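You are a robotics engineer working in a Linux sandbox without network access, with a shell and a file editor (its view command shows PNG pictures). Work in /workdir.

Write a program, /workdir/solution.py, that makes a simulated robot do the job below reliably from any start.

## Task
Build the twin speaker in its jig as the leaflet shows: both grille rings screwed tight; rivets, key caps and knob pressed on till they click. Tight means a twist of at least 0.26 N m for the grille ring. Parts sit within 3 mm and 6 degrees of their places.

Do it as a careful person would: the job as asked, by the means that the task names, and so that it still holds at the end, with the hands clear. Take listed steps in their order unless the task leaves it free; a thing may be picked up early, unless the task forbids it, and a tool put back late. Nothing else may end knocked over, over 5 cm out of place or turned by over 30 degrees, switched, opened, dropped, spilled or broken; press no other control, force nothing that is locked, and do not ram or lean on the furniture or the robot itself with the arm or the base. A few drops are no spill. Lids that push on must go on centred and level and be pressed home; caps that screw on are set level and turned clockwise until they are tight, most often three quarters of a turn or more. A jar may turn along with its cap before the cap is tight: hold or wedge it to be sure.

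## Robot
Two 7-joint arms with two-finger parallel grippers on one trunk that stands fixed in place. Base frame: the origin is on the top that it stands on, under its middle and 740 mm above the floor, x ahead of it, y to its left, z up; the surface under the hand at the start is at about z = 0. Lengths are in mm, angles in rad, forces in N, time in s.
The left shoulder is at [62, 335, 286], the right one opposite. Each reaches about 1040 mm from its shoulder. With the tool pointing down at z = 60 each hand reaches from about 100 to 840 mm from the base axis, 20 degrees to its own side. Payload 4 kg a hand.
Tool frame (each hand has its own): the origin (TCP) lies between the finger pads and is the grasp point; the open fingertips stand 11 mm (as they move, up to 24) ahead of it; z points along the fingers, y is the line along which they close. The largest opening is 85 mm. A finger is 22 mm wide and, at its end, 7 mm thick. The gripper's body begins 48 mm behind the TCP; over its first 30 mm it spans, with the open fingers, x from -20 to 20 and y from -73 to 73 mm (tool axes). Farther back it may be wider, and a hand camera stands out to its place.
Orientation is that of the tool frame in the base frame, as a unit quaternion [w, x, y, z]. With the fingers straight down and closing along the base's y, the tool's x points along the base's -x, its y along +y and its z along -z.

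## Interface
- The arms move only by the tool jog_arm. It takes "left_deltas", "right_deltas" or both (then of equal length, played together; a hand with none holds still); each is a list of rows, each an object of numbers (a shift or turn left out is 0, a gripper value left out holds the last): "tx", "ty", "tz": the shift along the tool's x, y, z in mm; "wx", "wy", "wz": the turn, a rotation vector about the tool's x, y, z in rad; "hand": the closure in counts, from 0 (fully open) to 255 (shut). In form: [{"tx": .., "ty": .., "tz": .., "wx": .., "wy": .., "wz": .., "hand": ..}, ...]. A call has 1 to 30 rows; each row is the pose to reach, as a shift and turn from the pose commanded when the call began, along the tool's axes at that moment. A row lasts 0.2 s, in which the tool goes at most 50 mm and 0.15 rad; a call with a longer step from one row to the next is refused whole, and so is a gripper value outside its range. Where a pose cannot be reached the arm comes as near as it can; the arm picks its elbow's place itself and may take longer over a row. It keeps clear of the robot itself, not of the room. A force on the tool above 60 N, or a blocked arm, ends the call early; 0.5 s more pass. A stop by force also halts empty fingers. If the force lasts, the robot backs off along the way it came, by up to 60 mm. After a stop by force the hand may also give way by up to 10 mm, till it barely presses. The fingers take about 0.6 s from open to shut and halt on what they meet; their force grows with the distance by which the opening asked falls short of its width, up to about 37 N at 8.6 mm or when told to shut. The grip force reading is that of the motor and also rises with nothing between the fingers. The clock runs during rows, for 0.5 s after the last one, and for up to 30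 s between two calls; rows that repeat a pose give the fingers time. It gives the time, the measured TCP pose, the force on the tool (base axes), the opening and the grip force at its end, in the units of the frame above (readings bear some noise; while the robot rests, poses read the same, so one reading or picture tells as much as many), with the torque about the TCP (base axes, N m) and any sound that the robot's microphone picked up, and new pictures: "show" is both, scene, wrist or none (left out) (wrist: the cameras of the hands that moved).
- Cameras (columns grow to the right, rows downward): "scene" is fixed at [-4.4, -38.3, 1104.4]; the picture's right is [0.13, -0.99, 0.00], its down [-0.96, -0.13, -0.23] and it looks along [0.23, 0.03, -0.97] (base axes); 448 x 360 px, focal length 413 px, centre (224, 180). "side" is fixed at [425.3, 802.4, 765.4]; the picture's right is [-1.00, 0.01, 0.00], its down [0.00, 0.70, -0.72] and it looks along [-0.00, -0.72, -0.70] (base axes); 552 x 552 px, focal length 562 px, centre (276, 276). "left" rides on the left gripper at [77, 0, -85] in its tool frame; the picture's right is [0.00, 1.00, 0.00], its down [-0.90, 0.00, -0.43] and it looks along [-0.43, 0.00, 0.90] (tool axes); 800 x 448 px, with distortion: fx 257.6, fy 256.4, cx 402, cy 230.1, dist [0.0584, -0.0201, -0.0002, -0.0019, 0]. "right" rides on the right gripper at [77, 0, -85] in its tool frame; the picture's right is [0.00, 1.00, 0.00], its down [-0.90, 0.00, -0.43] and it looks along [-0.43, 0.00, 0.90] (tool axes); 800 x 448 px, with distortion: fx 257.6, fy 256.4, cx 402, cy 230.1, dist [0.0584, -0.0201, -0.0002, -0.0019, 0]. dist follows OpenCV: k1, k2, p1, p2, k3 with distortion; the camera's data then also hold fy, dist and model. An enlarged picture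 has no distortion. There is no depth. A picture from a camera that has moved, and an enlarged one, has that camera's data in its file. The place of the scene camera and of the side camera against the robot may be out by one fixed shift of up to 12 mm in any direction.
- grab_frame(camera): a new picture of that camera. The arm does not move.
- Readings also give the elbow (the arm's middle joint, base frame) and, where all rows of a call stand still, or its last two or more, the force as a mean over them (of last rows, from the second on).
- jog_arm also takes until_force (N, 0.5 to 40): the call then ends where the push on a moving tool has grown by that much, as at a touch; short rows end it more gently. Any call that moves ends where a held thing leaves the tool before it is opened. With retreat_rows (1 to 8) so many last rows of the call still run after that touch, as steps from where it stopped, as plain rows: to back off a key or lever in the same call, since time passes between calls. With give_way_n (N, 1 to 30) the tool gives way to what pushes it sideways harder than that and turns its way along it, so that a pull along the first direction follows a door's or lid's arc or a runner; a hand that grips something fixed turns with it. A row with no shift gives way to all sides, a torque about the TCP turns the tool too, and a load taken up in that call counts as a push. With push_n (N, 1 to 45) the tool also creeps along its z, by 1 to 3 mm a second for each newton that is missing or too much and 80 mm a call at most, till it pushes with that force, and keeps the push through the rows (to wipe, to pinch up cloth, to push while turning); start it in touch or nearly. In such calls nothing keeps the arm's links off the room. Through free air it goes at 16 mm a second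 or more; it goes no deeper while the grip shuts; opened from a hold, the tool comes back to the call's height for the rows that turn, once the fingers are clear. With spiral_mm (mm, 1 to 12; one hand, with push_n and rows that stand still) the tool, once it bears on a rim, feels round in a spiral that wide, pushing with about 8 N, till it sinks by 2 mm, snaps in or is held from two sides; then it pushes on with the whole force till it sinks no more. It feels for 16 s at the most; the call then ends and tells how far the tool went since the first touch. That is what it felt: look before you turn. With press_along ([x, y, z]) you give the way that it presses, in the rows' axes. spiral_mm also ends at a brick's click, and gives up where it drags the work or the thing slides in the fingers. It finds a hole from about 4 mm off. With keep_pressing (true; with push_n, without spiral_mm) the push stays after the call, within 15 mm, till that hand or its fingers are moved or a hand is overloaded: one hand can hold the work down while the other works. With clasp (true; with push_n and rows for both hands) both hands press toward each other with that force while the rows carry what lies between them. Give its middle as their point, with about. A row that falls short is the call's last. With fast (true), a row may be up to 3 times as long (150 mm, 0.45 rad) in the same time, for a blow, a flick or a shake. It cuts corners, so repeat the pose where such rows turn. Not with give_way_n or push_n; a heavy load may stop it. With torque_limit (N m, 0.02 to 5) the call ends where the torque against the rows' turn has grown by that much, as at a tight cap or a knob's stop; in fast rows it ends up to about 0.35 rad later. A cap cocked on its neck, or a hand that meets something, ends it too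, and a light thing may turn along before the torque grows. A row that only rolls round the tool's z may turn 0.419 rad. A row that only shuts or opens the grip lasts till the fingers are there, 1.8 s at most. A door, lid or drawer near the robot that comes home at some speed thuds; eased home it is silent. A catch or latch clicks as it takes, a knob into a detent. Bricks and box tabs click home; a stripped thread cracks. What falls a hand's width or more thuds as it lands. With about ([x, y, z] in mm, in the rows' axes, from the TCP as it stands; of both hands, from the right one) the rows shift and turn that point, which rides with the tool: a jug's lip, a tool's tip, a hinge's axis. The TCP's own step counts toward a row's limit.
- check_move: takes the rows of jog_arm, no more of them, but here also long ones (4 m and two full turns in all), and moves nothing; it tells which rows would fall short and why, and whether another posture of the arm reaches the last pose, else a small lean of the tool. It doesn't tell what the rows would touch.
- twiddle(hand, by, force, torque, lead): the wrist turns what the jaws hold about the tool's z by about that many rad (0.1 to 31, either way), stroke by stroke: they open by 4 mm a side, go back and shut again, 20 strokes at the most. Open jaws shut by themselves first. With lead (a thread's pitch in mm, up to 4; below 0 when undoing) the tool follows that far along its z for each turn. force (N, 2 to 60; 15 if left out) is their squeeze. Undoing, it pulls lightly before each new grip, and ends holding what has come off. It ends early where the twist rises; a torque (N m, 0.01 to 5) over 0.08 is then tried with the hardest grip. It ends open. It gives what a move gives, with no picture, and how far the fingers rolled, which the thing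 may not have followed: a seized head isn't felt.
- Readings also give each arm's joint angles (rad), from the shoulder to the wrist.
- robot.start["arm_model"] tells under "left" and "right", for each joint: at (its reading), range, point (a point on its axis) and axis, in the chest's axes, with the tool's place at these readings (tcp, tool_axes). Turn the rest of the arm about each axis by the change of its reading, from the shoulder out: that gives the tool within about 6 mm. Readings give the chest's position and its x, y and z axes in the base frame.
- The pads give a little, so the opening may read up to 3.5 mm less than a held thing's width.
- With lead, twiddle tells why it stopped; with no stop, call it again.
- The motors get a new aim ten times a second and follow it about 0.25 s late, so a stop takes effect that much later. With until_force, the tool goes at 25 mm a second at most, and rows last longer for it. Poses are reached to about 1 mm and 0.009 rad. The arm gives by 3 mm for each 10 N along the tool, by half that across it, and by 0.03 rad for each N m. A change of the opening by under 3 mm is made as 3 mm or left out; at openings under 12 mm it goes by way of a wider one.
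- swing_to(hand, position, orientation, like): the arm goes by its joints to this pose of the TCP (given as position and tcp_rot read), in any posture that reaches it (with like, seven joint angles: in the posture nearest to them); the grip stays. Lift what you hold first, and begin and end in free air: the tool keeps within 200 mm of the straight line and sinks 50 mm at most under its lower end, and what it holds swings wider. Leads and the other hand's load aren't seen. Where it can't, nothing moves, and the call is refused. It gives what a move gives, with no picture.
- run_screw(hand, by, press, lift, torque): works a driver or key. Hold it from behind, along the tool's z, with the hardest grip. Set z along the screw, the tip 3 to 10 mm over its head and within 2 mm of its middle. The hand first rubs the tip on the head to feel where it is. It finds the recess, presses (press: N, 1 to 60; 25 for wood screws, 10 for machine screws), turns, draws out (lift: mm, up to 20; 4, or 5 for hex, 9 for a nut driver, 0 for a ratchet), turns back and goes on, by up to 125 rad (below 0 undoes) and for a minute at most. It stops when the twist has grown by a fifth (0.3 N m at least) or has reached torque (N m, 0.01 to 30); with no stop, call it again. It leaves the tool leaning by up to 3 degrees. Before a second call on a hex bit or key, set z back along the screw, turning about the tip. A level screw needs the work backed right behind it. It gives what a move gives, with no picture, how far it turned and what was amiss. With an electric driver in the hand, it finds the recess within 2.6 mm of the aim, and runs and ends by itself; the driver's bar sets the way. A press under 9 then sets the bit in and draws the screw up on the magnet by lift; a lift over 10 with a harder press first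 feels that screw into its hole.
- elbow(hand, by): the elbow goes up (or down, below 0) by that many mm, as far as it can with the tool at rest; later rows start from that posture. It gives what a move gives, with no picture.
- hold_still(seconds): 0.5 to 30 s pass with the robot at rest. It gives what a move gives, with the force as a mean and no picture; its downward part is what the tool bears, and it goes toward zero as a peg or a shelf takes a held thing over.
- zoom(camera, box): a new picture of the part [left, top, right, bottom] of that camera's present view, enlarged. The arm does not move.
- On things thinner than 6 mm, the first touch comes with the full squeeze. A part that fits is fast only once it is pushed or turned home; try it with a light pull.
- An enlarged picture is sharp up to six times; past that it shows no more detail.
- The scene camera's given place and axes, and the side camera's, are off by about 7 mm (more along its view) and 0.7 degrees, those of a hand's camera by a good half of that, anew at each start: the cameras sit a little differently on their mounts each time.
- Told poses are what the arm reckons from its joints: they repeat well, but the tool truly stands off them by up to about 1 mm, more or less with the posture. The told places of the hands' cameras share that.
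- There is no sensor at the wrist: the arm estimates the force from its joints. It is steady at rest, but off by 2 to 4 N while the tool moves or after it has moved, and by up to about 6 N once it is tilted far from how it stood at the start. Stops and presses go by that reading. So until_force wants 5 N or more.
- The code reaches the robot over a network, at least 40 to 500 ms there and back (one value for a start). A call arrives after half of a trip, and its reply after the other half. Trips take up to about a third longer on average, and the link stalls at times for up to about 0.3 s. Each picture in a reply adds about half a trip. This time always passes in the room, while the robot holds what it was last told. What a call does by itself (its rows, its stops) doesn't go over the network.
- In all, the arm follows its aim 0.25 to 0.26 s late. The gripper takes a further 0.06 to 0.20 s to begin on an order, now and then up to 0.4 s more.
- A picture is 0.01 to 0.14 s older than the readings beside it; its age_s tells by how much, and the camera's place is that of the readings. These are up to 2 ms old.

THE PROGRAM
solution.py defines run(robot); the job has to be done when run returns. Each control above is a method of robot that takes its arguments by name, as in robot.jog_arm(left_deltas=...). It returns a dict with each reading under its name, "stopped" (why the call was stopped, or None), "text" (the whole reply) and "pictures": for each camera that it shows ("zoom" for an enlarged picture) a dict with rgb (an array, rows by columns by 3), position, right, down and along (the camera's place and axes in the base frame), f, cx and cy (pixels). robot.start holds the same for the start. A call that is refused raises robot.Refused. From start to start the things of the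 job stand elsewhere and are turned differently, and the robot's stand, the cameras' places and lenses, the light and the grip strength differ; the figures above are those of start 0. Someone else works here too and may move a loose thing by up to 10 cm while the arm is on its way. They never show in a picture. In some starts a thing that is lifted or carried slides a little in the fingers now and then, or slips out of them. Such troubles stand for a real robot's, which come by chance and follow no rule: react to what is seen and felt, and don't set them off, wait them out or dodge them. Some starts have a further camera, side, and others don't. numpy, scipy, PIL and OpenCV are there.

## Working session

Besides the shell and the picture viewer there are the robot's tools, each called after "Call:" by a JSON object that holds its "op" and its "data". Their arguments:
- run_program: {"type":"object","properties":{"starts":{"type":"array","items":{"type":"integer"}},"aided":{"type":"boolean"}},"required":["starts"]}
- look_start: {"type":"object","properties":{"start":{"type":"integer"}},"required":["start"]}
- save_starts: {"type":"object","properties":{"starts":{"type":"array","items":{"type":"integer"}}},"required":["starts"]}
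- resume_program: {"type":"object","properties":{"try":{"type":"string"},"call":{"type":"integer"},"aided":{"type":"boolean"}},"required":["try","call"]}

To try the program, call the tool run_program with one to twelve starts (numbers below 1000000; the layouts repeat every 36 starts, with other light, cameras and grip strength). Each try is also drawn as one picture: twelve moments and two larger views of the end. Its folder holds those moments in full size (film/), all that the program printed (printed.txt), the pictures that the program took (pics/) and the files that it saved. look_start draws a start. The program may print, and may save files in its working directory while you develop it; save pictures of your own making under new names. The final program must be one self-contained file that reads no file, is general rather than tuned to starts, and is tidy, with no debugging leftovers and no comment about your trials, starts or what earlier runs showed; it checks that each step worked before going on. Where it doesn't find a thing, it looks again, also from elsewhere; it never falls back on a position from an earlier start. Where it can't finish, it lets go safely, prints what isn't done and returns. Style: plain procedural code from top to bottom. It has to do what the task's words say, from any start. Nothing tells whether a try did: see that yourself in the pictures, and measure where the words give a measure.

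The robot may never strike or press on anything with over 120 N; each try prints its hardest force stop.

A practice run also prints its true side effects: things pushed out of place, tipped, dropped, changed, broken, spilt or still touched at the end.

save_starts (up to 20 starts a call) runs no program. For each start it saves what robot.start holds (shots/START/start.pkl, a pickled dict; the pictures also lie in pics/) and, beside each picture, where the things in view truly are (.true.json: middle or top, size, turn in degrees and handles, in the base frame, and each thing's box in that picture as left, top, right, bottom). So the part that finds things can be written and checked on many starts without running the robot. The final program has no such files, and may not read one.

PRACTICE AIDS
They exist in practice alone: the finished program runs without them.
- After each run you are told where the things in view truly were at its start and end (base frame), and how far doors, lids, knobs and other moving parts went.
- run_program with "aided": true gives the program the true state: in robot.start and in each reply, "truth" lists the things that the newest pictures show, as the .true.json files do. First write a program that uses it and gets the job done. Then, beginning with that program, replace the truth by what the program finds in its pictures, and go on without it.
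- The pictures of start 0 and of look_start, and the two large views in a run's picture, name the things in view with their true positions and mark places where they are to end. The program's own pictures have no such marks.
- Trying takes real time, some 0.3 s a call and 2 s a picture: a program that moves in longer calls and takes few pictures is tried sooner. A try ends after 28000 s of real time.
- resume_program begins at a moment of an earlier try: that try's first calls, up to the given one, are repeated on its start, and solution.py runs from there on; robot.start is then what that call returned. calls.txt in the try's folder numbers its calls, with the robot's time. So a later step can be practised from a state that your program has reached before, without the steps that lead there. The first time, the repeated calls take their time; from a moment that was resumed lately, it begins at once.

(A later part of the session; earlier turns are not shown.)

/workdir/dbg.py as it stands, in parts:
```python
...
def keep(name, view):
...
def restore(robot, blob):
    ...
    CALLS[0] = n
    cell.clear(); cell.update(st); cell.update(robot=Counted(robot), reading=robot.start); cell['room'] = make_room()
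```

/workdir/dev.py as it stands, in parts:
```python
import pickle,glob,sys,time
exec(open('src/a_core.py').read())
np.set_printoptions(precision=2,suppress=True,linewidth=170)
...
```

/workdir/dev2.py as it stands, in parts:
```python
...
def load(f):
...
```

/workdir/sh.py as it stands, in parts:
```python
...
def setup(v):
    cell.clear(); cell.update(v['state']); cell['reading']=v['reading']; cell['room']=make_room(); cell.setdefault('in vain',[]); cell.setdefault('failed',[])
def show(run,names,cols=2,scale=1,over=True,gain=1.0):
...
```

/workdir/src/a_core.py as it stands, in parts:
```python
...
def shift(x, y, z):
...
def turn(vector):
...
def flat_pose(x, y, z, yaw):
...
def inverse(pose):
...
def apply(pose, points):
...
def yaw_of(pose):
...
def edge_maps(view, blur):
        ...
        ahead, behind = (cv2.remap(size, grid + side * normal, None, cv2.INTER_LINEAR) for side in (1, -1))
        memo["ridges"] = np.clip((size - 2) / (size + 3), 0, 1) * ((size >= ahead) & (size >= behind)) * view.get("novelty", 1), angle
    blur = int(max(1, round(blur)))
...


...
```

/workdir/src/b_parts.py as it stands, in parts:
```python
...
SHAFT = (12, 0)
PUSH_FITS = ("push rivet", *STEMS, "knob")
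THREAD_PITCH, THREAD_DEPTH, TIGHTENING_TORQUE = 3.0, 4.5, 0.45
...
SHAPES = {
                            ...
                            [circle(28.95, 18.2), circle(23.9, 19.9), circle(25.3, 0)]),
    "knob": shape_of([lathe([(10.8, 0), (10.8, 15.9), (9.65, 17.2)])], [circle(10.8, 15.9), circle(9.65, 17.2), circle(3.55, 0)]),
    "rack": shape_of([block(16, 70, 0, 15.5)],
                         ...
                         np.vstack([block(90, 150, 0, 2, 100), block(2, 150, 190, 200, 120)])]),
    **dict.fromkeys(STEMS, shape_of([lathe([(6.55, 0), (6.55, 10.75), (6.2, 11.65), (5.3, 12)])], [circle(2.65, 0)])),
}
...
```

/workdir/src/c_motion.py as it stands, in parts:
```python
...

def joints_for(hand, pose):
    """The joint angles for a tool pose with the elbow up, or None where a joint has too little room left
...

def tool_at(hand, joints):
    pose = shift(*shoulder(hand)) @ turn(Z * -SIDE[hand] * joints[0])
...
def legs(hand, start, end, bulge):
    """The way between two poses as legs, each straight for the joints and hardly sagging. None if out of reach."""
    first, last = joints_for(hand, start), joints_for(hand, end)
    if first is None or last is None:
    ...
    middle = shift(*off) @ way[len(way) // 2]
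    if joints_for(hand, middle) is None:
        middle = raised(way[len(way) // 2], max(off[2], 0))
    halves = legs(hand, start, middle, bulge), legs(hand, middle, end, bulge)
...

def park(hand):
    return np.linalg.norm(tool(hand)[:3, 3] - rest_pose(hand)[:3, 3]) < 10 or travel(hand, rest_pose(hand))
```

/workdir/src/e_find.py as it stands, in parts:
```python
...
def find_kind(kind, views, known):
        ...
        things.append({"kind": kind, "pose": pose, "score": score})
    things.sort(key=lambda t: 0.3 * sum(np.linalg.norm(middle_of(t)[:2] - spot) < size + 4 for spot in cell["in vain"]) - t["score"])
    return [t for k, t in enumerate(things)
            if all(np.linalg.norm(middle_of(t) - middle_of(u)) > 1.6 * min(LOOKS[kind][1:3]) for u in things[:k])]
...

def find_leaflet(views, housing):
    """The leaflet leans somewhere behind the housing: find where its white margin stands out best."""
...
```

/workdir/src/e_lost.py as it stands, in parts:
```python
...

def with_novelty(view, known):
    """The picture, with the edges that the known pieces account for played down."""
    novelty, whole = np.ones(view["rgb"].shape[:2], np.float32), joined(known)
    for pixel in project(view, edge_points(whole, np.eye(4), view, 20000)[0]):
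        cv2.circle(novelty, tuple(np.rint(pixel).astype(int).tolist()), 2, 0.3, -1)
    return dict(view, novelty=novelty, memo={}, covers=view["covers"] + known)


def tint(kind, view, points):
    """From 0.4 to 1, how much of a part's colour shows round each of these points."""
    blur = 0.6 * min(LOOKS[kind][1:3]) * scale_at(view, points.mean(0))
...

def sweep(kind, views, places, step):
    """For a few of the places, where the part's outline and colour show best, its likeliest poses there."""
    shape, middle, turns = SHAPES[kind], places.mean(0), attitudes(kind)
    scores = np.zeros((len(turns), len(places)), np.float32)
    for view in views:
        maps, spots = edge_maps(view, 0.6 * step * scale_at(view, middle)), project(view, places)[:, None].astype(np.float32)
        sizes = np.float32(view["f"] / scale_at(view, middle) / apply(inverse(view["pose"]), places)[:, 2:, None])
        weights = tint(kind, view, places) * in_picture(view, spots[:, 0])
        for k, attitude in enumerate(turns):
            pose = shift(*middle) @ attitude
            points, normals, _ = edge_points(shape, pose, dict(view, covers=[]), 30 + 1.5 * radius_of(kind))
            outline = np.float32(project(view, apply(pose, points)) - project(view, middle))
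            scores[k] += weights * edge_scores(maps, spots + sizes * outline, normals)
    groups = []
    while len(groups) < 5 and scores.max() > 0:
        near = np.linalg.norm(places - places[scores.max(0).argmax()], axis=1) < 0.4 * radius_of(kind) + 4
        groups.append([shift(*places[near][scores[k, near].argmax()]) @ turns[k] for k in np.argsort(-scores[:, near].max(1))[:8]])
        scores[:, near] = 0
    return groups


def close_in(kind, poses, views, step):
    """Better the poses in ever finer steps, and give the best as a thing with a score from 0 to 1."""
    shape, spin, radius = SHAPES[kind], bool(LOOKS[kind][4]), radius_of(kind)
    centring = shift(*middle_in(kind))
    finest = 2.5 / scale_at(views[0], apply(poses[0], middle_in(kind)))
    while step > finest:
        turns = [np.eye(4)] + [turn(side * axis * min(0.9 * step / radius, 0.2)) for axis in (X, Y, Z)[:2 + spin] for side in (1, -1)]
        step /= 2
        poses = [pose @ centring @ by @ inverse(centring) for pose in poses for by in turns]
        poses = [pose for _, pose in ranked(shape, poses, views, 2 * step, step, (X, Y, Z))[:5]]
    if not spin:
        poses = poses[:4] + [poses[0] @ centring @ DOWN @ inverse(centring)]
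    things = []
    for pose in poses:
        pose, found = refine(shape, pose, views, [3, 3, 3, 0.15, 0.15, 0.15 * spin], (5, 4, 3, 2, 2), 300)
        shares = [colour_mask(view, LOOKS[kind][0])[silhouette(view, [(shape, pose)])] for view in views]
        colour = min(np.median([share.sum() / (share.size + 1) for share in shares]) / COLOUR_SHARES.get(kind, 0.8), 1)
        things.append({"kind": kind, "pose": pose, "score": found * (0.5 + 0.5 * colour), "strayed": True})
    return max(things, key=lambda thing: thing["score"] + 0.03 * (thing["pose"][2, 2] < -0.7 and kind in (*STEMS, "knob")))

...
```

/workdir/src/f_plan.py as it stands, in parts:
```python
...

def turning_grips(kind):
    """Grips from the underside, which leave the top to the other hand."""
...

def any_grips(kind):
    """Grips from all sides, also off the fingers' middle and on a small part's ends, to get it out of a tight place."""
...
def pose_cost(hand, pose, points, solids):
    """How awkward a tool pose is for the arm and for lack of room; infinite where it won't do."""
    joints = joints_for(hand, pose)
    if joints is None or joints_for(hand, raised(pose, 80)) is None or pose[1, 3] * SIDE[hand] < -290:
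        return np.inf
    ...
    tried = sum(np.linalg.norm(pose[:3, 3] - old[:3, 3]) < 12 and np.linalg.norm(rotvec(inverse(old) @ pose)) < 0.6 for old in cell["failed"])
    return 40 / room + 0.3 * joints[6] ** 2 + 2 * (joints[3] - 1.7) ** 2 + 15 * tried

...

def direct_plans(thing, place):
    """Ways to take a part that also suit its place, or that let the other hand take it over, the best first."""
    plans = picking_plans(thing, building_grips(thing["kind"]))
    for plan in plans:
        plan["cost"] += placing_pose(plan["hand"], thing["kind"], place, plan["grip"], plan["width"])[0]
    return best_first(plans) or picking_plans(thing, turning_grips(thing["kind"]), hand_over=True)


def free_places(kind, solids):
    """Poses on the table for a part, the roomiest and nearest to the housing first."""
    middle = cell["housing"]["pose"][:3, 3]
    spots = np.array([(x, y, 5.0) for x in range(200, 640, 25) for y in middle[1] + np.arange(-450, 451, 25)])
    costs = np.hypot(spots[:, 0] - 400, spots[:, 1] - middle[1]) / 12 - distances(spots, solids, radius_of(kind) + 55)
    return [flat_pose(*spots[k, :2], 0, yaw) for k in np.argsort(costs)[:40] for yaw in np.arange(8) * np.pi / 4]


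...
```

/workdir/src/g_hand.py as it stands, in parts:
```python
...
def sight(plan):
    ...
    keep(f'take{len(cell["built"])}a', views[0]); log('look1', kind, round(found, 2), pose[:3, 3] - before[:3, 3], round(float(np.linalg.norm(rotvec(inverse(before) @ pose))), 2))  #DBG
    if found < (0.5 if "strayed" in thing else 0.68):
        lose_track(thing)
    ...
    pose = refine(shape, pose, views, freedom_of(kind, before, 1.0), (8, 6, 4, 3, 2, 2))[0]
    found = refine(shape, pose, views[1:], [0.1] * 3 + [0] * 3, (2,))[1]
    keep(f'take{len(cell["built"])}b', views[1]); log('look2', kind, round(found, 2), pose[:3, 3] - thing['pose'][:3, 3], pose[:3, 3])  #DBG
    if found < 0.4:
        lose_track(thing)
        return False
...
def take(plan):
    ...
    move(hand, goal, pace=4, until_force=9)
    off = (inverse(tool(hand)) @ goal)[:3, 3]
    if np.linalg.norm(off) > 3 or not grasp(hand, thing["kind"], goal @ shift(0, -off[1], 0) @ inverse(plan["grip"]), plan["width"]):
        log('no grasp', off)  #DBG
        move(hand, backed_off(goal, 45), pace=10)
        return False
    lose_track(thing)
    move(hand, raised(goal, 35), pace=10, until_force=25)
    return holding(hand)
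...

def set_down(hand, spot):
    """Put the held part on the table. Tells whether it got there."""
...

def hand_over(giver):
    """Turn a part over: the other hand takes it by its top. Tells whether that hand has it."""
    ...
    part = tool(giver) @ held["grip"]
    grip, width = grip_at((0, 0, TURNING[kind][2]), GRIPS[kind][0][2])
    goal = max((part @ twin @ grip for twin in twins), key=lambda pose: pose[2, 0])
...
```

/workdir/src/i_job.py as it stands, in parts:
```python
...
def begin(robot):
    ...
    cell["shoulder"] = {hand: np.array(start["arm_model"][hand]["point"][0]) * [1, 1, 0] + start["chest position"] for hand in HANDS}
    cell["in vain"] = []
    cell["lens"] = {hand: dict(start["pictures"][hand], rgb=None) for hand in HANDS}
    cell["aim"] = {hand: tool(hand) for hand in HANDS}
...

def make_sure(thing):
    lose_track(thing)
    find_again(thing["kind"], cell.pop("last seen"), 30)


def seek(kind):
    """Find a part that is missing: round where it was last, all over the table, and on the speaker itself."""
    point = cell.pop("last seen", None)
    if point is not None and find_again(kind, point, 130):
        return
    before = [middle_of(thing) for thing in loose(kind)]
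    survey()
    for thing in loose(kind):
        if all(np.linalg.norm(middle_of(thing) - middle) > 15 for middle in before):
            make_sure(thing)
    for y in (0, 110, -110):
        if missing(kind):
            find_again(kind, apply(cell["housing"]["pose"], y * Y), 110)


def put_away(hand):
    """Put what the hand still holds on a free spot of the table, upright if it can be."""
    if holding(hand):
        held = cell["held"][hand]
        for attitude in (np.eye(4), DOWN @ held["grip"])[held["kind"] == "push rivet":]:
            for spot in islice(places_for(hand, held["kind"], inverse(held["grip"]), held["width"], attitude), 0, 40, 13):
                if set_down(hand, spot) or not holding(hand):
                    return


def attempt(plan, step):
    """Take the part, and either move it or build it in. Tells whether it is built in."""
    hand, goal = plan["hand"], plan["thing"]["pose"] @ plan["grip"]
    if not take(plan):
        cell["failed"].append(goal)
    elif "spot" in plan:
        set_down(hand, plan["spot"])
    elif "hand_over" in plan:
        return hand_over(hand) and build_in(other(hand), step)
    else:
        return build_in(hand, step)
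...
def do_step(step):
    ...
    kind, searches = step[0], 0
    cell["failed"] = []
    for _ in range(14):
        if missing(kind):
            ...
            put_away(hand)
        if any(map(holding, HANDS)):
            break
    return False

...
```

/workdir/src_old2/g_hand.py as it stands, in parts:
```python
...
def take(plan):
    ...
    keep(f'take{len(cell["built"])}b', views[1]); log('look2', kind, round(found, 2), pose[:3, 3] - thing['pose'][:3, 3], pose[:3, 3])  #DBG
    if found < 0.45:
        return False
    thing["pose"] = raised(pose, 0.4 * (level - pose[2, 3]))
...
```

```bash
cd /workdir; python3 - <<'E'
def sub(p, old, new, n=1):
    s=open(p).read(); assert s.count(old)==n, (p, old, s.count(old)); open(p,'w').write(s.replace(old,new))
def between(p, a, b, new):
    s=open(p).read(); i=s.index(a); j=s.index(b,i) if b else len(s); open(p,'w').write(s[:i]+new+s[j:])

# --- motion
p='src/c_motion.py'
between(p,'def joints_for','def tool_at','''def joints_for(hand, pose, spare=0.0):
    """The joint angles for a tool pose with the elbow up. None where a joint has less room left than is to be
    spared, or the arm would brush the camera post."""
    wrist = apply(pose, -WRIST * Z) - shoulder(hand)
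    bend = np.arccos(np.clip((wrist @ wrist - UPPER_ARM ** 2 - FOREARM ** 2) / (2 * UPPER_ARM * FOREARM), -1, 1))
    bearing = np.arctan2(wrist[1], wrist[0])
    slope = np.arctan2(np.hypot(*wrist[:2]), wrist[2]) - np.arctan2(FOREARM * np.sin(bend), UPPER_ARM + FOREARM * np.cos(bend))
    local = (inverse(turn(Z * bearing) @ turn(Y * (slope + bend))) @ pose)[:3, :3]
    twist, nod, roll = np.arctan2(local[1, 2], local[0, 2]), np.arccos(np.clip(local[2, 2], -1, 1)), np.arctan2(-local[2, 1], local[2, 0])
    past_post = max(1.33 + SIDE[hand] * bearing, (420 - np.hypot(*wrist[:2])) / 400)
    if min(bend - 0.45, 2.52 - bend, nod - 0.15, 2 - nod, 2.8 - abs(twist), 2.88 - abs(roll), 2.4 - abs(bearing), past_post / 3) < spare:
        return None
    return np.array([-SIDE[hand] * bearing, slope, 0, bend, SIDE[hand] * twist, nod, SIDE[hand] * roll])


''')
sub(p,'first, last = joints_for(hand, start), joints_for(hand, end)','first, last = joints_for(hand, start, -0.1), joints_for(hand, end)')
sub(p,'''    if joints_for(hand, middle) is None:
''','''    if joints_for(hand, middle) is None:
''')
between(p,'def park',None,'''def park(hand):
    """Go to the rest pose. Where no way is clear, try from a little higher."""
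    if np.linalg.norm(tool(hand)[:3, 3] - rest_pose(hand)[:3, 3]) < 10:
        return True
    for _ in range(3):
        if travel(hand, rest_pose(hand)):
            return True
        move(hand, backed_off(tool(hand), 40), pace=10, until_force=14)
    return False
''')

# --- planning
p='src/f_plan.py'
sub(p,'''    joints = joints_for(hand, pose)
    if joints is None or joints_for(hand, raised(pose, 80)) is None or''','''    joints = joints_for(hand, pose, 0.03)
    if joints is None or joints_for(hand, raised(pose, 80), 0.03) is None or''')
sub(p,'return 40 / room + 0.3 * joints[6] ** 2 + 2 * (joints[3] - 1.7) ** 2 + 15 * tried',
      'return 40 / room + 0.3 * joints[6] ** 2 + 2 * (joints[3] - 1.7) ** 2 + 30 * max(joints[0] - 1.1, 0) + 15 * tried')
between(p,'def turning_grips','def any_grips','''def turning_grips(kind, back):
    """Grips from the underside, which leave the top to the other hand, held back by so much."""
    width, reach, _ = TURNING[kind]
    return [(DOWN @ grip_at((0, 0, -reach), width, 0, lean)[0] @ shift(0, 0, -back), width)
            for lean in (0, 0.3, -0.3, 0.5, -0.5, 0.9, 1.25, np.pi / 2) if lean > 1 or not back]


def taking_over_grip(kind):
    return grip_at((0, 0, TURNING[kind][2]), GRIPS[kind][0][2])


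''')
between(p,'def direct_plans','def free_places','''def direct_plans(thing, place):
    """Ways to take a part that also suit its place, or that let the other hand take it over, the best first."""
    kind = thing["kind"]
    plans = picking_plans(thing, building_grips(kind))
    plans = best_first(dict(plan, cost=plan["cost"] + placing_pose(plan["hand"], kind, place, plan["grip"], plan["width"])[0]) for plan in plans)
    if plans or kind not in TURNING:
        return plans
    placing = {hand: placing_pose(other(hand), kind, place, *taking_over_grip(kind))[0] for hand in HANDS}
    for back in (0, 1.3, 2.5):
        plans = plans or best_first(dict(plan, cost=plan["cost"] + placing[plan["hand"]])
                                    for plan in picking_plans(thing, turning_grips(kind, back), hand_over=True))
    return plans


''')

# --- hand
p='src/g_hand.py'
sub(p,'''    if found < (0.5 if "strayed" in thing else 0.68):''','''    if found < (0.68 if kind == "push rivet" and "strayed" not in thing else 0.5):''')
sub(p,'''    found = refine(shape, pose, views[1:], [0.1] * 3 + [0] * 3, (2,))[1]
''','''    pose, found = refine(shape, pose, views[1:], [0.6, 0.6, 0.3, 0, 0, 0], (6, 4, 3, 2, 2))
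''')
sub(p,'''    if found < 0.4:
''','''    if found < 0.45:
''')
sub(p,'''    off = (inverse(tool(hand)) @ goal)[:3, 3]
    if np.linalg.norm(off) > 3 or''','''    off = (inverse(tool(hand)) @ goal)[:3, 3]
    lose_track(thing)
    if np.linalg.norm(off) > 3 or''')
sub(p,'''        move(hand, backed_off(goal, 45), pace=10)
        return False
    lose_track(thing)
''','''        cell["in vain"].append(middle_of(thing))
        move(hand, backed_off(goal, 45), pace=10)
        return False
''')
between(p,'def set_down','def hand_over','''def set_down(hand, spot, sure=True):
    """Put the held part on the table. One that may not stand as meant will be sought again."""
    held = cell["held"][hand]
    if not (travel(hand, raised(spot @ inverse(held["grip"]), 25)) and fit_held(hand)):
        return
    goal = spot @ inverse(held["grip"])
    if not move(hand, raised(goal, 6), pace=5, until_force=8)["stopped"]:
        move(hand, raised(goal, -4), pace=1, until_force=6)
    log('set down', spot[:3, 3], (inverse(goal) @ tool(hand))[:3, 3])  #DBG
    if holding(hand):
        let_go(hand, 12)
        thing = {"kind": held["kind"], "pose": spot}
        cell["loose"].append(thing)
        if not (sure and standing(spot)):
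            lose_track(thing)


''')
sub(p,'grip, width = grip_at((0, 0, TURNING[kind][2]), GRIPS[kind][0][2])','grip, width = taking_over_grip(kind)')

# --- finding
p='src/e_find.py'
sub(p,'''    things.sort(key=lambda t: 0.3 * sum(np.linalg.norm(middle_of(t)[:2] - spot) < size + 4 for spot in cell["in vain"]) - t["score"])
''','''    things.sort(key=lambda thing: -promise(thing))
''')
sub(p,'''def find_leaflet''','''def promise(thing):
    """A thing's score, less for each time that one was sought or reached for there in vain."""
    near = [np.linalg.norm(middle_of(thing)[:2] - spot[:2]) < 0.5 * radius_of(thing["kind"]) + 8 for spot in cell["in vain"]]
    return thing["score"] * 0.8 ** sum(near)


def find_leaflet''')

p='src/e_lost.py'
between(p,'def with_novelty','def tint','''def with_novelty(view, known):
    """The picture, with the edges that the known pieces account for played down."""
    view = dict(view, novelty=np.ones(view["rgb"].shape[:2], np.float32), memo={}, covers=view["covers"] + known)
    for shape, pose in known:
        for pixel in project(view, apply(pose, edge_points(shape, pose, dict(view, covers=[c for c in view["covers"] if c[1] is not pose]), 12000)[0])):
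            cv2.circle(view["novelty"], tuple(np.rint(pixel).astype(int).tolist()), 2, 0.3, -1)
    return view


''')
between(p,'def sweep',None,'''def sweep(kind, views, places, step):
    """For a few places on the table and a few higher up, where the part's outline and colour show best, its likeliest poses."""
    shape, middle, turns, radius = SHAPES[kind], places.mean(0), attitudes(kind), radius_of(kind)
    scores = np.zeros((len(turns), len(places)), np.float32)
    for view in views:
        maps, spots = edge_maps(view, 0.6 * step * scale_at(view, middle)), project(view, places)[:, None].astype(np.float32)
        sizes = np.float32(view["f"] / scale_at(view, middle) / apply(inverse(view["pose"]), places)[:, 2:, None])
        weights = tint(kind, view, places) * uncovered(view, places + 0.5 * radius * Z, view["covers"], 1)
        for k, attitude in enumerate(turns):
            pose = shift(*middle) @ attitude
            points, normals, _ = edge_points(shape, pose, dict(view, covers=[]), 30 + 1.5 * radius)
            outline = np.float32(project(view, apply(pose, points)) - project(view, middle))
            scores[k] += weights * edge_scores(maps, spots + sizes * outline, normals)
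    groups, low, least = [], places[:, 2] < 0.45 * radius + 10, 0.5 * scores.max()
    for among in (low, ~low) * 3:
        best = scores.max(0) * among
        if best.max() > least:
            near = np.linalg.norm(places - places[best.argmax()], axis=1) < 0.4 * radius + 4
            groups.append([shift(*places[near][scores[k, near].argmax()]) @ turns[k] for k in np.argsort(-scores[:, near].max(1))[:8]])
            scores[:, near] = 0
    return groups


def bore_shows(kind, pose, views):
    """Above 0 where the hole in a cap's or knob's underside shows as the pose has it, below 0 where it fails to."""
    if kind not in BORES:
        return 0.0
    facing = [view for view in views if unit(view["pose"][:3, 3] - pose[:3, 3]) @ pose[:3, 2] < -0.25]
    return sum(refine(shape_of([], [circle(BORES[kind], 0)]), pose, [view], [0.5, 0.5, 0.5, 0, 0, 0], (3, 2))[1] - 0.55 for view in facing)


def rated(kind, pose, views):
    """A part fitted near a pose, with a score up to about 1: by its edges, by how many of them show and are new, and by its colour."""
    shape = SHAPES[kind]
    pose, found = refine(shape, pose, views, [3, 3, 3, 0.15, 0.15, 0.15 * bool(LOOKS[kind][4])], (5, 4, 3, 2, 2), 300)
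    colours, news = [], []
    for view in views:
        inside = colour_mask(view, LOOKS[kind][0])[silhouette(view, [(shape, pose)])]
        colours.append(min(inside.sum() / (inside.size + 1) / COLOUR_SHARES.get(kind, 0.8), 1))
        points = apply(pose, edge_points(shape, pose, dict(view, covers=[]), 300)[0])
        points = points[uncovered(view, points, view["covers"])], len(points)
        news.append(sample(view["novelty"], project(view, points[0])).sum() / points[1] if len(points[0]) else 0)
    thing = {"kind": kind, "pose": pose, "strayed": True}
    sunk = np.clip(-points_of(thing)[:, 2].min() / 3 - 1, 0, 1)
    score = found * (0.6 + 0.4 * np.median(colours)) * (0.5 + 0.5 * np.median(news)) + 0.1 * bore_shows(kind, pose, views)
    return dict(thing, score=score * (1 - sunk))


def close_in(kind, poses, views, step):
    """Better the poses in ever finer steps, and give the best as a thing."""
    shape, spin, radius = SHAPES[kind], bool(LOOKS[kind][4]), radius_of(kind)
    centring = shift(*middle_in(kind))
    finest = 2.5 / scale_at(views[0], apply(poses[0], middle_in(kind)))
    while step > finest:
        turns = [np.eye(4)] + [turn(side * axis * min(0.9 * step / radius, 0.2)) for axis in (X, Y, Z)[:2 + spin] for side in (1, -1)]
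        step /= 2
        poses = [pose @ centring @ by @ inverse(centring) for pose in poses for by in turns]
        poses = [pose for _, pose in ranked(shape, poses, views, 2 * step, step, (X, Y, Z))[:5]]
    if not spin:
        poses = poses[:3] + [pose @ centring @ DOWN @ inverse(centring) for pose in poses[:2]]
    return max((rated(kind, pose, views) for pose in poses), key=lambda thing: thing["score"])


def strays(kind, views, point, reach, guesses=()):
    """What looks like a part of this kind near a point, and isn't a known one, the likeliest first."""
    radius, known = radius_of(kind), near_pieces(known_pieces(), point, reach + 150)
    others = np.reshape([middle_of(t) for t in cell["built"] + cell["loose"] if radius_of(t["kind"]) < 2 * radius and t["kind"] != "rack"], (-1, 3))
    step = max(radius / 7, reach / 60)
    line = np.arange(-reach, reach + step, step)
    places = np.stack(np.meshgrid(point[0] + line, point[1] + line, np.arange(5, 100, 1.5 * step)), -1).reshape(-1, 3)
    places = places[np.linalg.norm(places[:, :2] - point[:2], axis=1) < reach + step]
    gaps = np.minimum(distances(places, solids_of(known_pieces()), 0.5 * radius + 7), places[:, 2])
    places = places[(gaps > 4 - radius / 2) & (gaps < 0.45 * radius + 6) & np.all(np.linalg.norm(places[:, None] - others, axis=2) > 10, 1)]
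    views = [with_novelty(view, known) for view in views]
    groups = sweep(kind, views, places, step) + [[guess["pose"]] for guess in guesses]
    things = [thing for thing in (close_in(kind, poses, views, step) for poses in groups) if np.all(np.linalg.norm(middle_of(thing) - others, axis=1) > 7)]
    log('strays', [(middle_of(t).round().tolist(), round(float(tilt_of(t['pose'])), 2), round(float(t['score']), 2)) for t in things])  #DBG
    return sorted(things, key=lambda thing: -promise(thing))


def look_round(point, reach):
    """Pictures of all within reach of a point, from three sides. The hand leans where the point is too near or too far."""
    hands = sorted(HANDS, key=lambda hand: np.linalg.norm(tool(hand)[:2, 3] - point[:2]))
    for leans, hand in product(((0,), (0, 0.35, -0.35, 0.7)), hands):
        toward, views = unit((point - shoulder(hand)) * [1, 1, 0]), []
        for roll in (-2.0, 0, 2.0):
            poses = [shift(*point) @ turn(np.cross(Z, toward) * lean)
                     @ looking_at((0, 0, 0), 185 + 0.5 * reach + rise, np.arctan2(toward[1], toward[0]) + np.pi + roll + by) @ shift(85, 0, 0)
                     for lean in leans for rise in (0, 60, 140) for by in (0, 0.6, -0.6)]
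            poses = [pose for pose in poses if joints_for(hand, pose, 0.03) is not None]
            if poses and read(hand, "width") < 80:
                set_fingers(hand, 85)
            if poses and park(other(hand)) and any(travel(hand, pose) for pose in poses):
                views.append(look(hand, point, reach))
        [keep(f'f{len(cell["built"])}_{k}', v) for k, v in enumerate(views)]  #DBG
        if len(views) > 1:
            return views
    return []


def adopt(thing):
    """Count a found part among the loose ones, as standing if it nearly does."""
    pose = thing["pose"]
    if tilt_of(pose) < 0.07 and np.ptp(apply(pose, rectangle(*LOOKS[thing["kind"]][1:3], 0))[:, 2]) < 3 and pose[2, 3] < 2.5:
        thing["pose"] = flat_pose(*pose[:2, 3], 0, yaw_of(pose))
    cell["loose"].append(thing)


def find_again(kind, point, reach):
    """Seek a part round a point, and make sure of it from close by. A doubtful find is only noted."""
    point = np.array([point[0], point[1], 25.0])
    log('find again', kind, point, reach)  #DBG
    views = look_round(point, reach + 0.6 * radius_of(kind))
    guesses = strays(kind, views, point, reach) if views else []
    for guess in [guess for guess in guesses if promise(guess) > 0.4][:3]:
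        views = look_round(middle_of(guess), radius_of(kind) + 20)
        for thing in strays(kind, views, middle_of(guess), 0.15 * radius_of(kind) + 6, [guess])[:1] if views else ():
            if promise(thing) > 0.62:
                adopt(thing)
                return
            cell["doubtful"].append(thing)
''')
sub('src/b_parts.py','PUSH_FITS =','BORES = {"knob": 3.55, **dict.fromkeys(STEMS, 2.65)}\nPUSH_FITS =')
sub('src/b_parts.py','circle(3.55, 0)])','circle(BORES["knob"], 0)])')
sub('src/b_parts.py','''    **dict.fromkeys(STEMS, shape_of([lathe([(6.55, 0), (6.55, 10.75), (6.2, 11.65), (5.3, 12)])], [circle(2.65, 0)])),''','''    **{cap: shape_of([lathe([(6.55, 0), (6.55, 10.75), (6.2, 11.65), (5.3, 12)])], [circle(BORES[cap], 0)]) for cap in STEMS},''')
sub('src/a_core.py',' * view.get("novelty", 1), angle',' * view.get("novelty", 1), angle')

p='src/i_job.py'
sub(p,'''    cell["in vain"] = []
''','''    cell["in vain"], cell["doubtful"] = [], []
''')
between(p,'def make_sure','def attempt','''def make_sure(thing):
    lose_track(thing)
    find_again(thing["kind"], cell.pop("last seen"), 30)


def seek(kind):
    """Find a part that is missing: round where it was last, by a survey, and then patch by patch all over the table.
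    A doubtful find is tried once the places near by have shown nothing better."""
    start = cell.pop("last seen", None)
    if start is not None:
        find_again(kind, start, 130)
    if not missing(kind):
        return
    before = [middle_of(thing) for thing in loose(kind)]
    survey()
    for thing in loose(kind):
        if all(np.linalg.norm(middle_of(thing) - middle) > 15 for middle in before):
            make_sure(thing)
            if missing(kind):
                cell["in vain"].append(middle_of(thing))
    middle = cell["housing"]["pose"][:2, 3]
    tiles = [middle + (x, y) for x in (-170, 0, 170, 340) for y in np.arange(-3.5, 4) * 170]
    tiles.sort(key=lambda tile: np.linalg.norm(tile - middle) + (0 if start is None else np.linalg.norm(tile - start[:2])))
    for count, tile in enumerate(tiles):
        doubtful = [thing for thing in cell["doubtful"] if thing["kind"] == kind and promise(thing) > 0.55 - 0.008 * count]
        if missing(kind) and doubtful and count > 1:
            adopt(max(doubtful, key=promise))
        if missing(kind):
            find_again(kind, tile, 125)
    cell["doubtful"] = []


def put_away(hand):
    """Put what the hand still holds on a free spot of the table, upright if it can be."""
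    if holding(hand):
        held = cell["held"][hand]
        for attitude in (np.eye(4), DOWN @ held["grip"])[held["kind"] == "push rivet":]:
            for spot in islice(places_for(hand, held["kind"], inverse(held["grip"]), held["width"], attitude), 0, 40, 13):
                set_down(hand, spot, sure=False)
                if not holding(hand):
                    return
        move(hand, raised(tool(hand), -tool(hand)[2, 3]), pace=10, until_force=8)
        lose_track({"kind": held["kind"], "pose": tool(hand) @ held["grip"]})
        let_go(hand, 12)


''')
sub(p,'''        if any(map(holding, HANDS)):
            break
''','')
sub(p,'''    cell["failed"] = []
    for _ in range(14):''','''    cell["failed"], cell["in vain"] = [], []
    for _ in range(14):''')
E
sed -i "s/cell.setdefault('in vain',\[\])/cell.setdefault('in vain',[]); cell.setdefault('doubtful',[])/" sh.py; sed -i "s/cell\['room'\] = make_room()$/cell['room'] = make_room(); cell.setdefault('doubtful', [])/" dbg.py; tail -2 dbg.py; ./build.sh x0.py
cat > t26.py <<'E'
from sh import *
# replay every find_again picture set of some runs through the present strays()
import re,os
for R in sys.argv[1:]:
    R=glob.glob(f'runs/{R}')[0]; L=open(R+'/log.txt').read().split('\n')
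    sets={}
    for f in glob.glob(R+'/f*_*.pkl'):
        v=load(f); sets.setdefault(v['reading']['clock'],[]).append((os.path.basename(f)[:-4],v))
    i=0; kind=None; last=None
    for l in L:
        m=re.search(r'find again ([a-z ]+) \[(.*)\] (\d+)',l)
        if m: kind=m[1]; pt=np.array(m[2].split(),float); reach=int(m[3]); first=True
        m=re.match(r'\[(\d+) #(\d+)\] strays (.*)',l)
        if m:
            c=min(sets,key=lambda c:abs(c-int(m[1]))); vs=[v for _,v in sorted(sets[c],key=lambda p:p[0])]
            setup(vs[-1]); cell['in vain']=[]
            for v in vs: v['covers']=[(shape_of(gripper_solids(85)[6:]),v['tool'])]
            old=sorted(eval(m[3]),key=lambda t:-t[2])
            _log=log; log=lambda *a:0
            t=time.time()
            if first: r=strays(kind,vs,pt,reach); guesses=old; gi=0; new=r
            else:
                g=np.array(guesses[gi][0]); gi+=1
                r=strays(kind,vs,g,0.15*radius_of(kind)+6,[u for u in new if np.linalg.norm(middle_of(u)-g)<8][:1])
            log=_log
            print(R[-2:],m[2],kind[:9],sorted(n for n,_ in sets[c])[0],'W' if first else ' c','old',old[:1],'new',[(middle_of(u).round().tolist(),round(float(tilt_of(u['pose'])),2),round(float(u['score']),2)) for u in r[:3]],f'{time.time()-t:.0f}s',flush=True)
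            first=False
E
(python3 t26.py 022_start39 022_start51 022_start53 022_start54 > v/o1.txt 2>&1 &  python3 t26.py 022_start58 022_start65 022_start76 022_start78 > v/o2.txt 2>&1; wait); cat v/o1.txt v/o2.txt | sed 's/\.0,/,/g; s/\.0\]/]/g; s/, /,/g'
```

```text
    CALLS[0] = n
    cell.clear(); cell.update(st); cell.update(robot=Counted(robot), reading=robot.start); cell['room'] = make_room(); cell.setdefault('doubtful', [])
strays [([400,65,8],0.1,0.86),([496,135,24],1.11,0.4),([492,28,15],1.54,0.48),([492,133,38],1.52,0.61),([318,-18,15],1.19,0.48),([519,11,54],1.99,0.32)]
39 602 knob f16_0 W old [([400,65,8],0.1,0.86)] new [([400,65,8],0.1,0.86),([492,133,38],1.52,0.61),([492,28,15],1.54,0.48)] 17s
strays [([400,65,9],0.02,0.72),([400,65,9],0.02,0.73)]
39 609 knob f16_0_2  c old [([400,65,8],3.12,0.78)] new [([400,65,9],0.02,0.73),([400,65,9],0.02,0.72)] 3s
strays [([399,66,10],2.86,0.97),([488,137,32],1.74,0.55),([498,142,14],2.18,0.39),([497,140,18],2.12,0.39),([493,154,16],1.45,0.36),([491,145,33],1.52,0.52)]
39 702 knob f16_0_3 W old [([400,66,11],2.82,0.79)] new [([399,66,10],2.86,0.97),([488,137,32],1.74,0.55),([491,145,33],1.52,0.52)] 16s
strays [([399,66,10],0.28,0.0)]
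39 714 knob f16_0_4  c old [([501,151,23],0.92,0.82)] new [([399,66,10],0.28,0.0)] 1s
strays [([401,65,9],3.13,1.0)]
39 739 knob f16_0_5 W old [([401,65,9],3.13,0.89)] new [([401,65,9],3.13,1.0)] 3s
strays [([401,65,9],3.14,1.07),([401,65,9],3.14,1.06)]
39 746 knob f16_0_6  c old [([401,65,9],3.14,0.95)] new [([401,65,9],3.14,1.07),([401,65,9],3.14,1.06)] 3s
strays [([443,260,7],0.02,0.98),([319,168,15],1.38,0.03),([438,260,13],0.68,0.0),([303,168,19],1.49,0.37),([444,250,12],1.56,0.0),([318,134,70],0.07,0.38)]
51 100 felt pad f1_0 W old [([443,260,7],0.02,0.98)] new [([443,260,7],0.02,0.98),([318,134,70],0.07,0.38),([303,168,19],1.49,0.37)] 18s
strays [([443,260,9],0.04,0.98),([446,272,-2],1.61,0.0),([443,260,9],0.04,0.98)]
51 105 felt pad f1_0_2  c old [([443,260,9],0.05,0.98)] new [([443,260,9],0.04,0.98),([443,260,9],0.04,0.98),([446,272,-2],1.61,0.0)] 5s
strays [([481,340,6],0,0.99),([482,341,19],0.12,0.74),([478,408,8],0.02,0.39)]
51 182 front pan f4_0 W old [([481,340,6],0,0.99)] new [([481,340,6],0,0.99),([482,341,19],0.12,0.74),([478,408,8],0.02,0.39)] 9s
strays [([481,340,6],0,0.99),([482,341,22],0.15,0.56),([481,340,6],0,0.99)]
51 189 front pan f4_0_2  c old [([481,340,6],0,0.99)] new [([481,340,6],0,0.99),([481,340,6],0,0.99),([482,341,22],0.15,0.56)] 7s
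strays [([471,-147,10],3.12,0.93),([429,-244,29],0.55,0.36),([580,-117,28],2.61,0.46),([578,-110,33],2.98,0.4)]
51 302 push rive f7_0 W old [([471,-147,10],3.12,0.93)] new [([471,-147,10],3.12,0.93),([580,-117,28],2.61,0.46),([578,-110,33],2.98,0.4)] 12s
strays [([471,-147,12],3.14,0.76),([474,-150,5],1.04,0.45),([471,-147,12],3.13,0.76)]
51 309 push rive f7_0_2  c old [([471,-147,12],3.13,0.76)] new [([471,-147,12],3.13,0.76),([471,-147,12],3.14,0.76),([474,-150,5],1.04,0.45)] 4s
strays [([377,-58,5],1.78,0.49),([349,-36,52],1.06,0.36),([377,-52,6],1.35,0.54),([560,-64,23],1.35,0.48),([377,-66,6],1.76,0.51),([349,-44,55],2.11,0.38)]
51 551 white key f14_0 W old [([371,-93,5],1.92,0.86)] new [([377,-52,6],1.35,0.54),([377,-66,6],1.76,0.51),([377,-58,5],1.78,0.49)] 11s
strays [([375,-92,6],1.52,0.4),([376,-90,18],1.53,0.31),([371,-87,9],1.17,0.31),([366,-86,16],1.48,0.27),([365,-93,6],1.06,0.36),([375,-98,14],1.53,0.21)]
51 558 white key f14_0_2  c old [([371,-91,9],1.54,0.48)] new [([375,-92,6],1.52,0.4),([365,-93,6],1.06,0.36),([371,-87,9],1.17,0.31)] 8s
strays [([343,-86,17],1.49,0.17),([343,-89,25],1.49,0.23),([333,-85,16],1.49,0.07),([340,-87,30],1.43,0.26),([347,-82,7],1.64,0.15),([337,-90,19],1.05,0.21)]
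51 565 white key f14_0_3  c old [([343,-91,18],1.5,0.32)] new [([340,-87,30],1.43,0.26),([343,-89,25],1.49,0.23),([337,-90,19],1.05,0.21)] 9s
strays [([302,-92,8],1.07,0.26),([297,-85,25],1.45,0.13),([308,-94,12],1.72,0.17),([304,-85,26],1.44,0.14),([306,-78,49],1.39,0.2)]
51 572 white key f14_0_4  c old [([303,-94,5],1.75,0.62)] new [([302,-92,8],1.07,0.26),([306,-78,49],1.39,0.2),([308,-94,12],1.72,0.17)] 8s
strays [([243,-14,11],1.54,0.23),([349,-47,54],1.58,0.43),([244,-20,6],1.38,0.27),([348,-45,72],1.37,0.49),([243,0,11],1.54,0.21),([349,-39,52],1.39,0.2)]
51 708 white key f14_0_5 W old [([255,-92,6],1.04,0.74)] new [([348,-45,72],1.37,0.49),([349,-47,54],1.58,0.43),([244,-20,6],1.38,0.27)] 16s
strays [([257,-92,7],1.04,0.33),([247,-93,13],1.21,0.27),([250,-94,6],1.14,0.41),([262,-95,13],1.65,0.21)]
51 715 white key f14_0_6  c old [([248,-93,7],1.42,0.55)] new [([250,-94,6],1.14,0.41),([257,-92,7],1.04,0.33),([247,-93,13],1.21,0.27)] 7s
strays [([392,229,8],1.61,0.92),([392,231,13],0.97,0.45),([399,220,8],1.54,0.5),([400,227,4],1.09,0.42)]
53 165 push rive f5_0 W old [([392,229,8],1.61,0.93)] new [([392,229,8],1.61,0.92),([399,220,8],1.54,0.5),([392,231,13],0.97,0.45)] 8s
strays [([392,229,8],1.6,0.93),([392,231,13],0.94,0.42),([392,229,8],1.61,0.93)]
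53 172 push rive f5_0_2  c old [([392,229,8],1.6,0.93)] new [([392,229,8],1.6,0.93),([392,229,8],1.61,0.93),([392,231,13],0.94,0.42)] 6s
strays [([391,210,8],1.66,0.87),([394,207,15],2.77,0.56),([396,202,5],1.09,0.68),([300,168,59],0.53,0.44),([393,205,12],2.78,0.61)]
53 202 push rive f5_0_3 W old [([391,210,8],1.66,0.87)] new [([391,210,8],1.66,0.87),([396,202,5],1.09,0.68),([393,205,12],2.78,0.61)] 15s
strays [([391,210,8],1.59,0.84),([390,201,7],1.54,0.43),([396,201,4],1.1,0.49),([389,202,7],1.5,0.45),([391,210,8],1.59,0.84)]
53 209 push rive f5_0_4  c old [([391,210,8],1.59,0.86)] new [([391,210,8],1.59,0.84),([391,210,8],1.59,0.84),([396,201,4],1.1,0.49)] 7s
strays [([386,197,7],1.58,0.72),([389,193,12],0.36,0.58),([389,188,5],1.08,0.55),([298,161,54],0.66,0.4),([386,199,13],0.92,0.57),([314,171,57],0.54,0.32)]
53 290 push rive f5_0_5 W old [([386,197,7],1.58,0.79)] new [([386,197,7],1.58,0.72),([389,193,12],0.36,0.58),([386,199,13],0.92,0.57)] 14s
strays [([386,197,8],1.6,0.77),([390,189,8],1.25,0.43),([390,187,6],1.32,0.53),([386,204,20],1.57,0.2),([382,191,8],1.52,0.39),([386,197,8],1.6,0.77)]
53 297 push rive f5_0_6  c old [([386,197,8],1.6,0.79)] new [([386,197,8],1.6,0.77),([386,197,8],1.6,0.77),([390,187,6],1.32,0.53)] 8s
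strays [([292,134,10],1.88,0.77),([285,142,5],1.1,0.53),([285,142,5],1.1,0.53),([294,132,20],0.07,0.29),([294,143,3],1.54,0.28)]
54 188 push rive f5_0 W old [([292,134,10],1.88,0.8)] new [([292,134,10],1.88,0.77),([285,142,5],1.1,0.53),([285,142,5],1.1,0.53)] 8s
strays [([292,134,10],1.87,0.85),([295,132,16],0.64,0.27),([285,142,6],1.09,0.57),([289,139,16],2.83,0.38),([296,129,5],0.62,0.06),([292,134,10],1.86,0.86)]
54 195 push rive f5_0_2  c old [([292,134,10],1.87,0.88)] new [([292,134,10],1.86,0.86),([292,134,10],1.87,0.85),([285,142,6],1.09,0.57)] 7s
strays [([449,65,7],1.59,0.86),([449,65,7],1.6,0.87),([453,66,6],1.11,0.46)]
54 220 push rive f5_0_3 W old [([449,65,7],1.6,0.86)] new [([449,65,7],1.6,0.87),([449,65,7],1.59,0.86),([453,66,6],1.11,0.46)] 10s
strays [([449,64,8],1.6,0.95),([444,72,4],0.85,0.08),([441,65,8],1.7,0.39),([449,64,8],1.6,0.95)]
54 227 push rive f5_0_4  c old [([449,64,8],1.6,0.95)] new [([449,64,8],1.6,0.95),([449,64,8],1.6,0.95),([441,65,8],1.7,0.39)] 5s
strays [([324,-76,10],3.06,0.89)]
58 187 push rive f5_0 W old [([278,26,56],1.07,0.72)] new [([324,-76,10],3.06,0.89)] 13s
strays [([269,22,60],1.26,0.29),([279,19,53],0.51,0.31),([274,21,62],1.66,0.26)]
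58 194 push rive f5_0_2  c old [([274,21,62],1.68,0.32)] new [([279,19,53],0.51,0.31),([269,22,60],1.26,0.29),([274,21,62],1.66,0.26)] 5s
strays [([259,37,53],0.55,0.28),([260,35,54],0.55,0.32),([262,27,71],1.15,0.34)]
58 201 push rive f5_0_3  c old [([262,32,60],0.91,0.42)] new [([262,27,71],1.15,0.34),([260,35,54],0.55,0.32),([259,37,53],0.55,0.28)] 6s
strays [([249,28,52],0.47,0.3),([251,28,68],0.68,0.32),([248,34,58],1.06,0.31)]
58 208 push rive f5_0_4  c old [([250,24,61],2.79,0.38)] new [([251,28,68],0.68,0.32),([248,34,58],1.06,0.31),([249,28,52],0.47,0.3)] 6s
strays [([324,-76,12],3.13,0.78)]
58 232 push rive f5_0_5 W old [([324,-76,12],3.13,0.78)] new [([324,-76,12],3.13,0.78)] 2s
strays [([323,-76,12],3.13,0.82),([328,-77,5],1.06,0.43),([323,-76,12],3.13,0.82)]
58 239 push rive f5_0_6  c old [([323,-76,12],3.13,0.82)] new [([323,-76,12],3.13,0.82),([323,-76,12],3.13,0.82),([328,-77,5],1.06,0.43)] 4s
strays [([400,165,12],0.06,0.94)]
58 323 push rive f6_0 W old [([400,165,12],0.06,0.93)] new [([400,165,12],0.06,0.94)] 8s
strays [([400,165,12],0.01,0.95),([400,165,12],0.01,0.94)]
58 330 push rive f6_0_2  c old [([400,165,12],0.01,0.95)] new [([400,165,12],0.01,0.95),([400,165,12],0.01,0.94)] 3s
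strays [([392,-106,7],0.57,0.58),([274,-111,59],0.85,0.32),([385,-104,11],2.07,0.74),([301,-88,58],0.52,0.31),([390,-111,6],1.39,0.53),([313,-56,55],0.89,0.28)]
65 304 push rive f8_0 W old [([385,-104,10],1.94,0.78)] new [([385,-104,11],2.07,0.74),([392,-106,7],0.57,0.58),([390,-111,6],1.39,0.53)] 17s
strays [([385,-104,9],1.74,0.66),([387,-103,21],1.13,0.32),([394,-107,6],1.06,0.58),([391,-105,15],2.82,0.4),([377,-100,7],1.45,0.3),([377,-103,27],1.97,0.29),([385,-104,10],1.85,0.89)]
65 311 push rive f8_0_2  c old [([385,-104,10],1.87,0.91)] new [([385,-104,10],1.85,0.89),([385,-104,9],1.74,0.66),([394,-107,6],1.06,0.58)] 9s
strays [([448,70,7],1.6,0.87),([349,95,58],0.38,0.42),([456,66,1],0.57,0.0),([360,61,21],1.25,0.39),([448,69,7],1.58,0.87)]
65 334 push rive f8_0_3 W old [([448,70,7],1.6,0.86)] new [([448,69,7],1.58,0.87),([448,70,7],1.6,0.87),([349,95,58],0.38,0.42)] 11s
strays [([448,69,7],1.6,0.91),([458,66,5],1.26,0.56),([454,73,7],1.26,0.39),([448,69,7],1.6,0.91)]
65 341 push rive f8_0_4  c old [([448,69,7],1.6,0.91)] new [([448,69,7],1.6,0.91),([448,69,7],1.6,0.91),([458,66,5],1.26,0.56)] 6s
strays [([438,-389,16],0.03,0.96),([442,-394,14],0.49,0.0),([445,-383,8],0.45,0.0)]
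65 391 speaker d f9_0 W old [([438,-389,16],0.03,0.95)] new [([438,-389,16],0.03,0.96),([442,-394,14],0.49,0.0),([445,-383,8],0.45,0.0)] 7s
strays [([437,-389,16],0.01,0.97),([439,-393,12],0.28,0.0),([439,-388,14],0.11,0.24),([437,-389,16],0.01,0.98)]
65 398 speaker d f9_0_2  c old [([437,-389,16],0.01,0.97)] new [([437,-389,16],0.01,0.98),([437,-389,16],0.01,0.97),([439,-388,14],0.11,0.24)] 6s
strays [([135,155,10],0.06,1.0),([129,141,15],1.48,0.0),([142,173,-2],1.56,0.0)]
76 122 battery p f2_0 W old [([135,155,10],0.06,1.0)] new [([135,155,10],0.06,1.0),([129,141,15],1.48,0.0),([142,173,-2],1.56,0.0)] 12s
strays [([135,155,10],0.01,0.99),([135,155,10],0.01,0.99)]
76 132 battery p f2_0_2  c old [([135,155,10],0,0.99)] new [([135,155,10],0.01,0.99),([135,155,10],0.01,0.99)] 7s
strays [([153,225,10],0.05,1.0),([155,229,9],0.08,0.79),([148,209,16],1.53,0.0)]
76 150 battery p f2_0_3 W old [([153,225,10],0.05,1.0)] new [([153,225,10],0.05,1.0),([155,229,9],0.08,0.79),([148,209,16],1.53,0.0)] 16s
strays [([153,225,10],0.02,0.99),([153,225,10],0.01,0.99)]
76 189 battery p f2_0_4  c old [([153,225,10],0.01,0.99)] new [([153,225,10],0.02,0.99),([153,225,10],0.01,0.99)] 8s
strays [([393,-36,7],1.59,0.9),([391,-37,13],1.46,0.45),([393,-25,7],1.49,0.54),([398,-31,5],1.07,0.46)]
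76 273 push rive f5_0 W old [([393,-36,7],1.59,0.91)] new [([393,-36,7],1.59,0.9),([393,-25,7],1.49,0.54),([398,-31,5],1.07,0.46)] 9s
strays [([393,-37,8],1.61,0.89),([390,-38,15],1.69,0.38),([387,-31,6],1.5,0.48),([394,-27,4],1.1,0.35),([393,-37,8],1.61,0.89)]
76 280 push rive f5_0_2  c old [([393,-37,8],1.61,0.89)] new [([393,-37,8],1.61,0.89),([393,-37,8],1.61,0.89),([387,-31,6],1.5,0.48)] 9s
strays [([236,52,10],1.96,0.75),([276,-59,64],0.28,0.46),([227,48,5],1.05,0.64),([230,51,15],2.97,0.62),([234,46,7],1.44,0.57),([273,141,65],0.01,0.43)]
76 418 push rive f8_0 W old [([236,52,10],1.96,0.8)] new [([236,52,10],1.96,0.75),([227,48,5],1.05,0.64),([230,51,15],2.97,0.62)] 23s
strays [([236,53,10],1.88,0.9),([230,51,13],2.96,0.5),([226,48,5],1.19,0.66),([238,51,16],1.79,0.35),([236,52,9],1.88,0.79)]
76 425 push rive f8_0_2  c old [([226,48,5],1.18,0.67)] new [([236,53,10],1.88,0.9),([236,52,9],1.88,0.79),([226,48,5],1.19,0.66)] 8s
strays [([459,122,7],1.61,0.71),([451,117,3],1.06,0.26),([457,114,8],1.55,0.48)]
76 449 push rive f8_0_3 W old [([459,122,7],1.61,0.69)] new [([459,122,7],1.61,0.71),([457,114,8],1.55,0.48),([451,117,3],1.06,0.26)] 10s
strays [([459,121,7],1.6,0.94),([459,121,7],1.6,0.94)]
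76 456 push rive f8_0_4  c old [([459,121,7],1.6,0.94)] new [([459,121,7],1.6,0.94),([459,121,7],1.6,0.94)] 3s
strays [([421,-224,8],0.14,0.87)]
76 689 knob f16_0 W old [([421,-224,8],0.14,0.87)] new [([421,-224,8],0.14,0.87)] 5s
strays [([422,-224,9],0.03,0.69),([422,-224,9],0.02,0.7)]
76 696 knob f16_0_2  c old [([421,-224,8],3.1,0.72)] new [([422,-224,9],0.02,0.7),([422,-224,9],0.03,0.69)] 2s
strays [([449,116,10],2.88,1.01),([362,108,16],2.09,0.43),([362,89,16],2.1,0.42),([330,158,28],0.93,0.21)]
76 786 knob f16_0_3 W old [([449,116,10],2.88,0.87)] new [([449,116,10],2.88,1.01),([362,108,16],2.09,0.43),([362,89,16],2.1,0.42)] 11s
strays [([450,115,9],3.11,1.04),([450,115,9],3.11,1.04)]
76 793 knob f16_0_4  c old [([450,115,9],3.11,0.93)] new [([450,115,9],3.11,1.04),([450,115,9],3.11,1.04)] 3s
strays [([224,165,8],1.62,0.9),([234,159,7],1.54,0.6),([234,159,8],1.56,0.59),([234,167,3],1.55,0.29)]
78 183 push rive f5_0 W old [([224,165,8],1.62,0.9)] new [([224,165,8],1.62,0.9),([234,159,7],1.54,0.6),([234,159,8],1.56,0.59)] 7s
strays [([224,165,8],1.6,0.92),([228,162,13],3.01,0.45),([224,165,8],1.6,0.92)]
78 190 push rive f5_0_2  c old [([224,165,8],1.6,0.92)] new [([224,165,8],1.6,0.92),([224,165,8],1.6,0.92),([228,162,13],3.01,0.45)] 4s
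strays [([187,-101,16],0.01,0.98),([184,-93,9],0.45,0.0),([188,-94,11],0.43,0.0)]
78 365 speaker d f9_0 W old [([187,-101,16],0.01,0.98)] new [([187,-101,16],0.01,0.98),([184,-93,9],0.45,0.0),([188,-94,11],0.43,0.0)] 7s
strays [([187,-101,17],0.02,0.97),([184,-97,14],0.34,0.0),([190,-108,10],0.34,0.0),([187,-101,17],0.02,0.98)]
78 372 speaker d f9_0_2  c old [([187,-101,17],0.02,0.98)] new [([187,-101,17],0.02,0.98),([187,-101,17],0.02,0.97),([184,-97,14],0.34,0.0)] 8s
```

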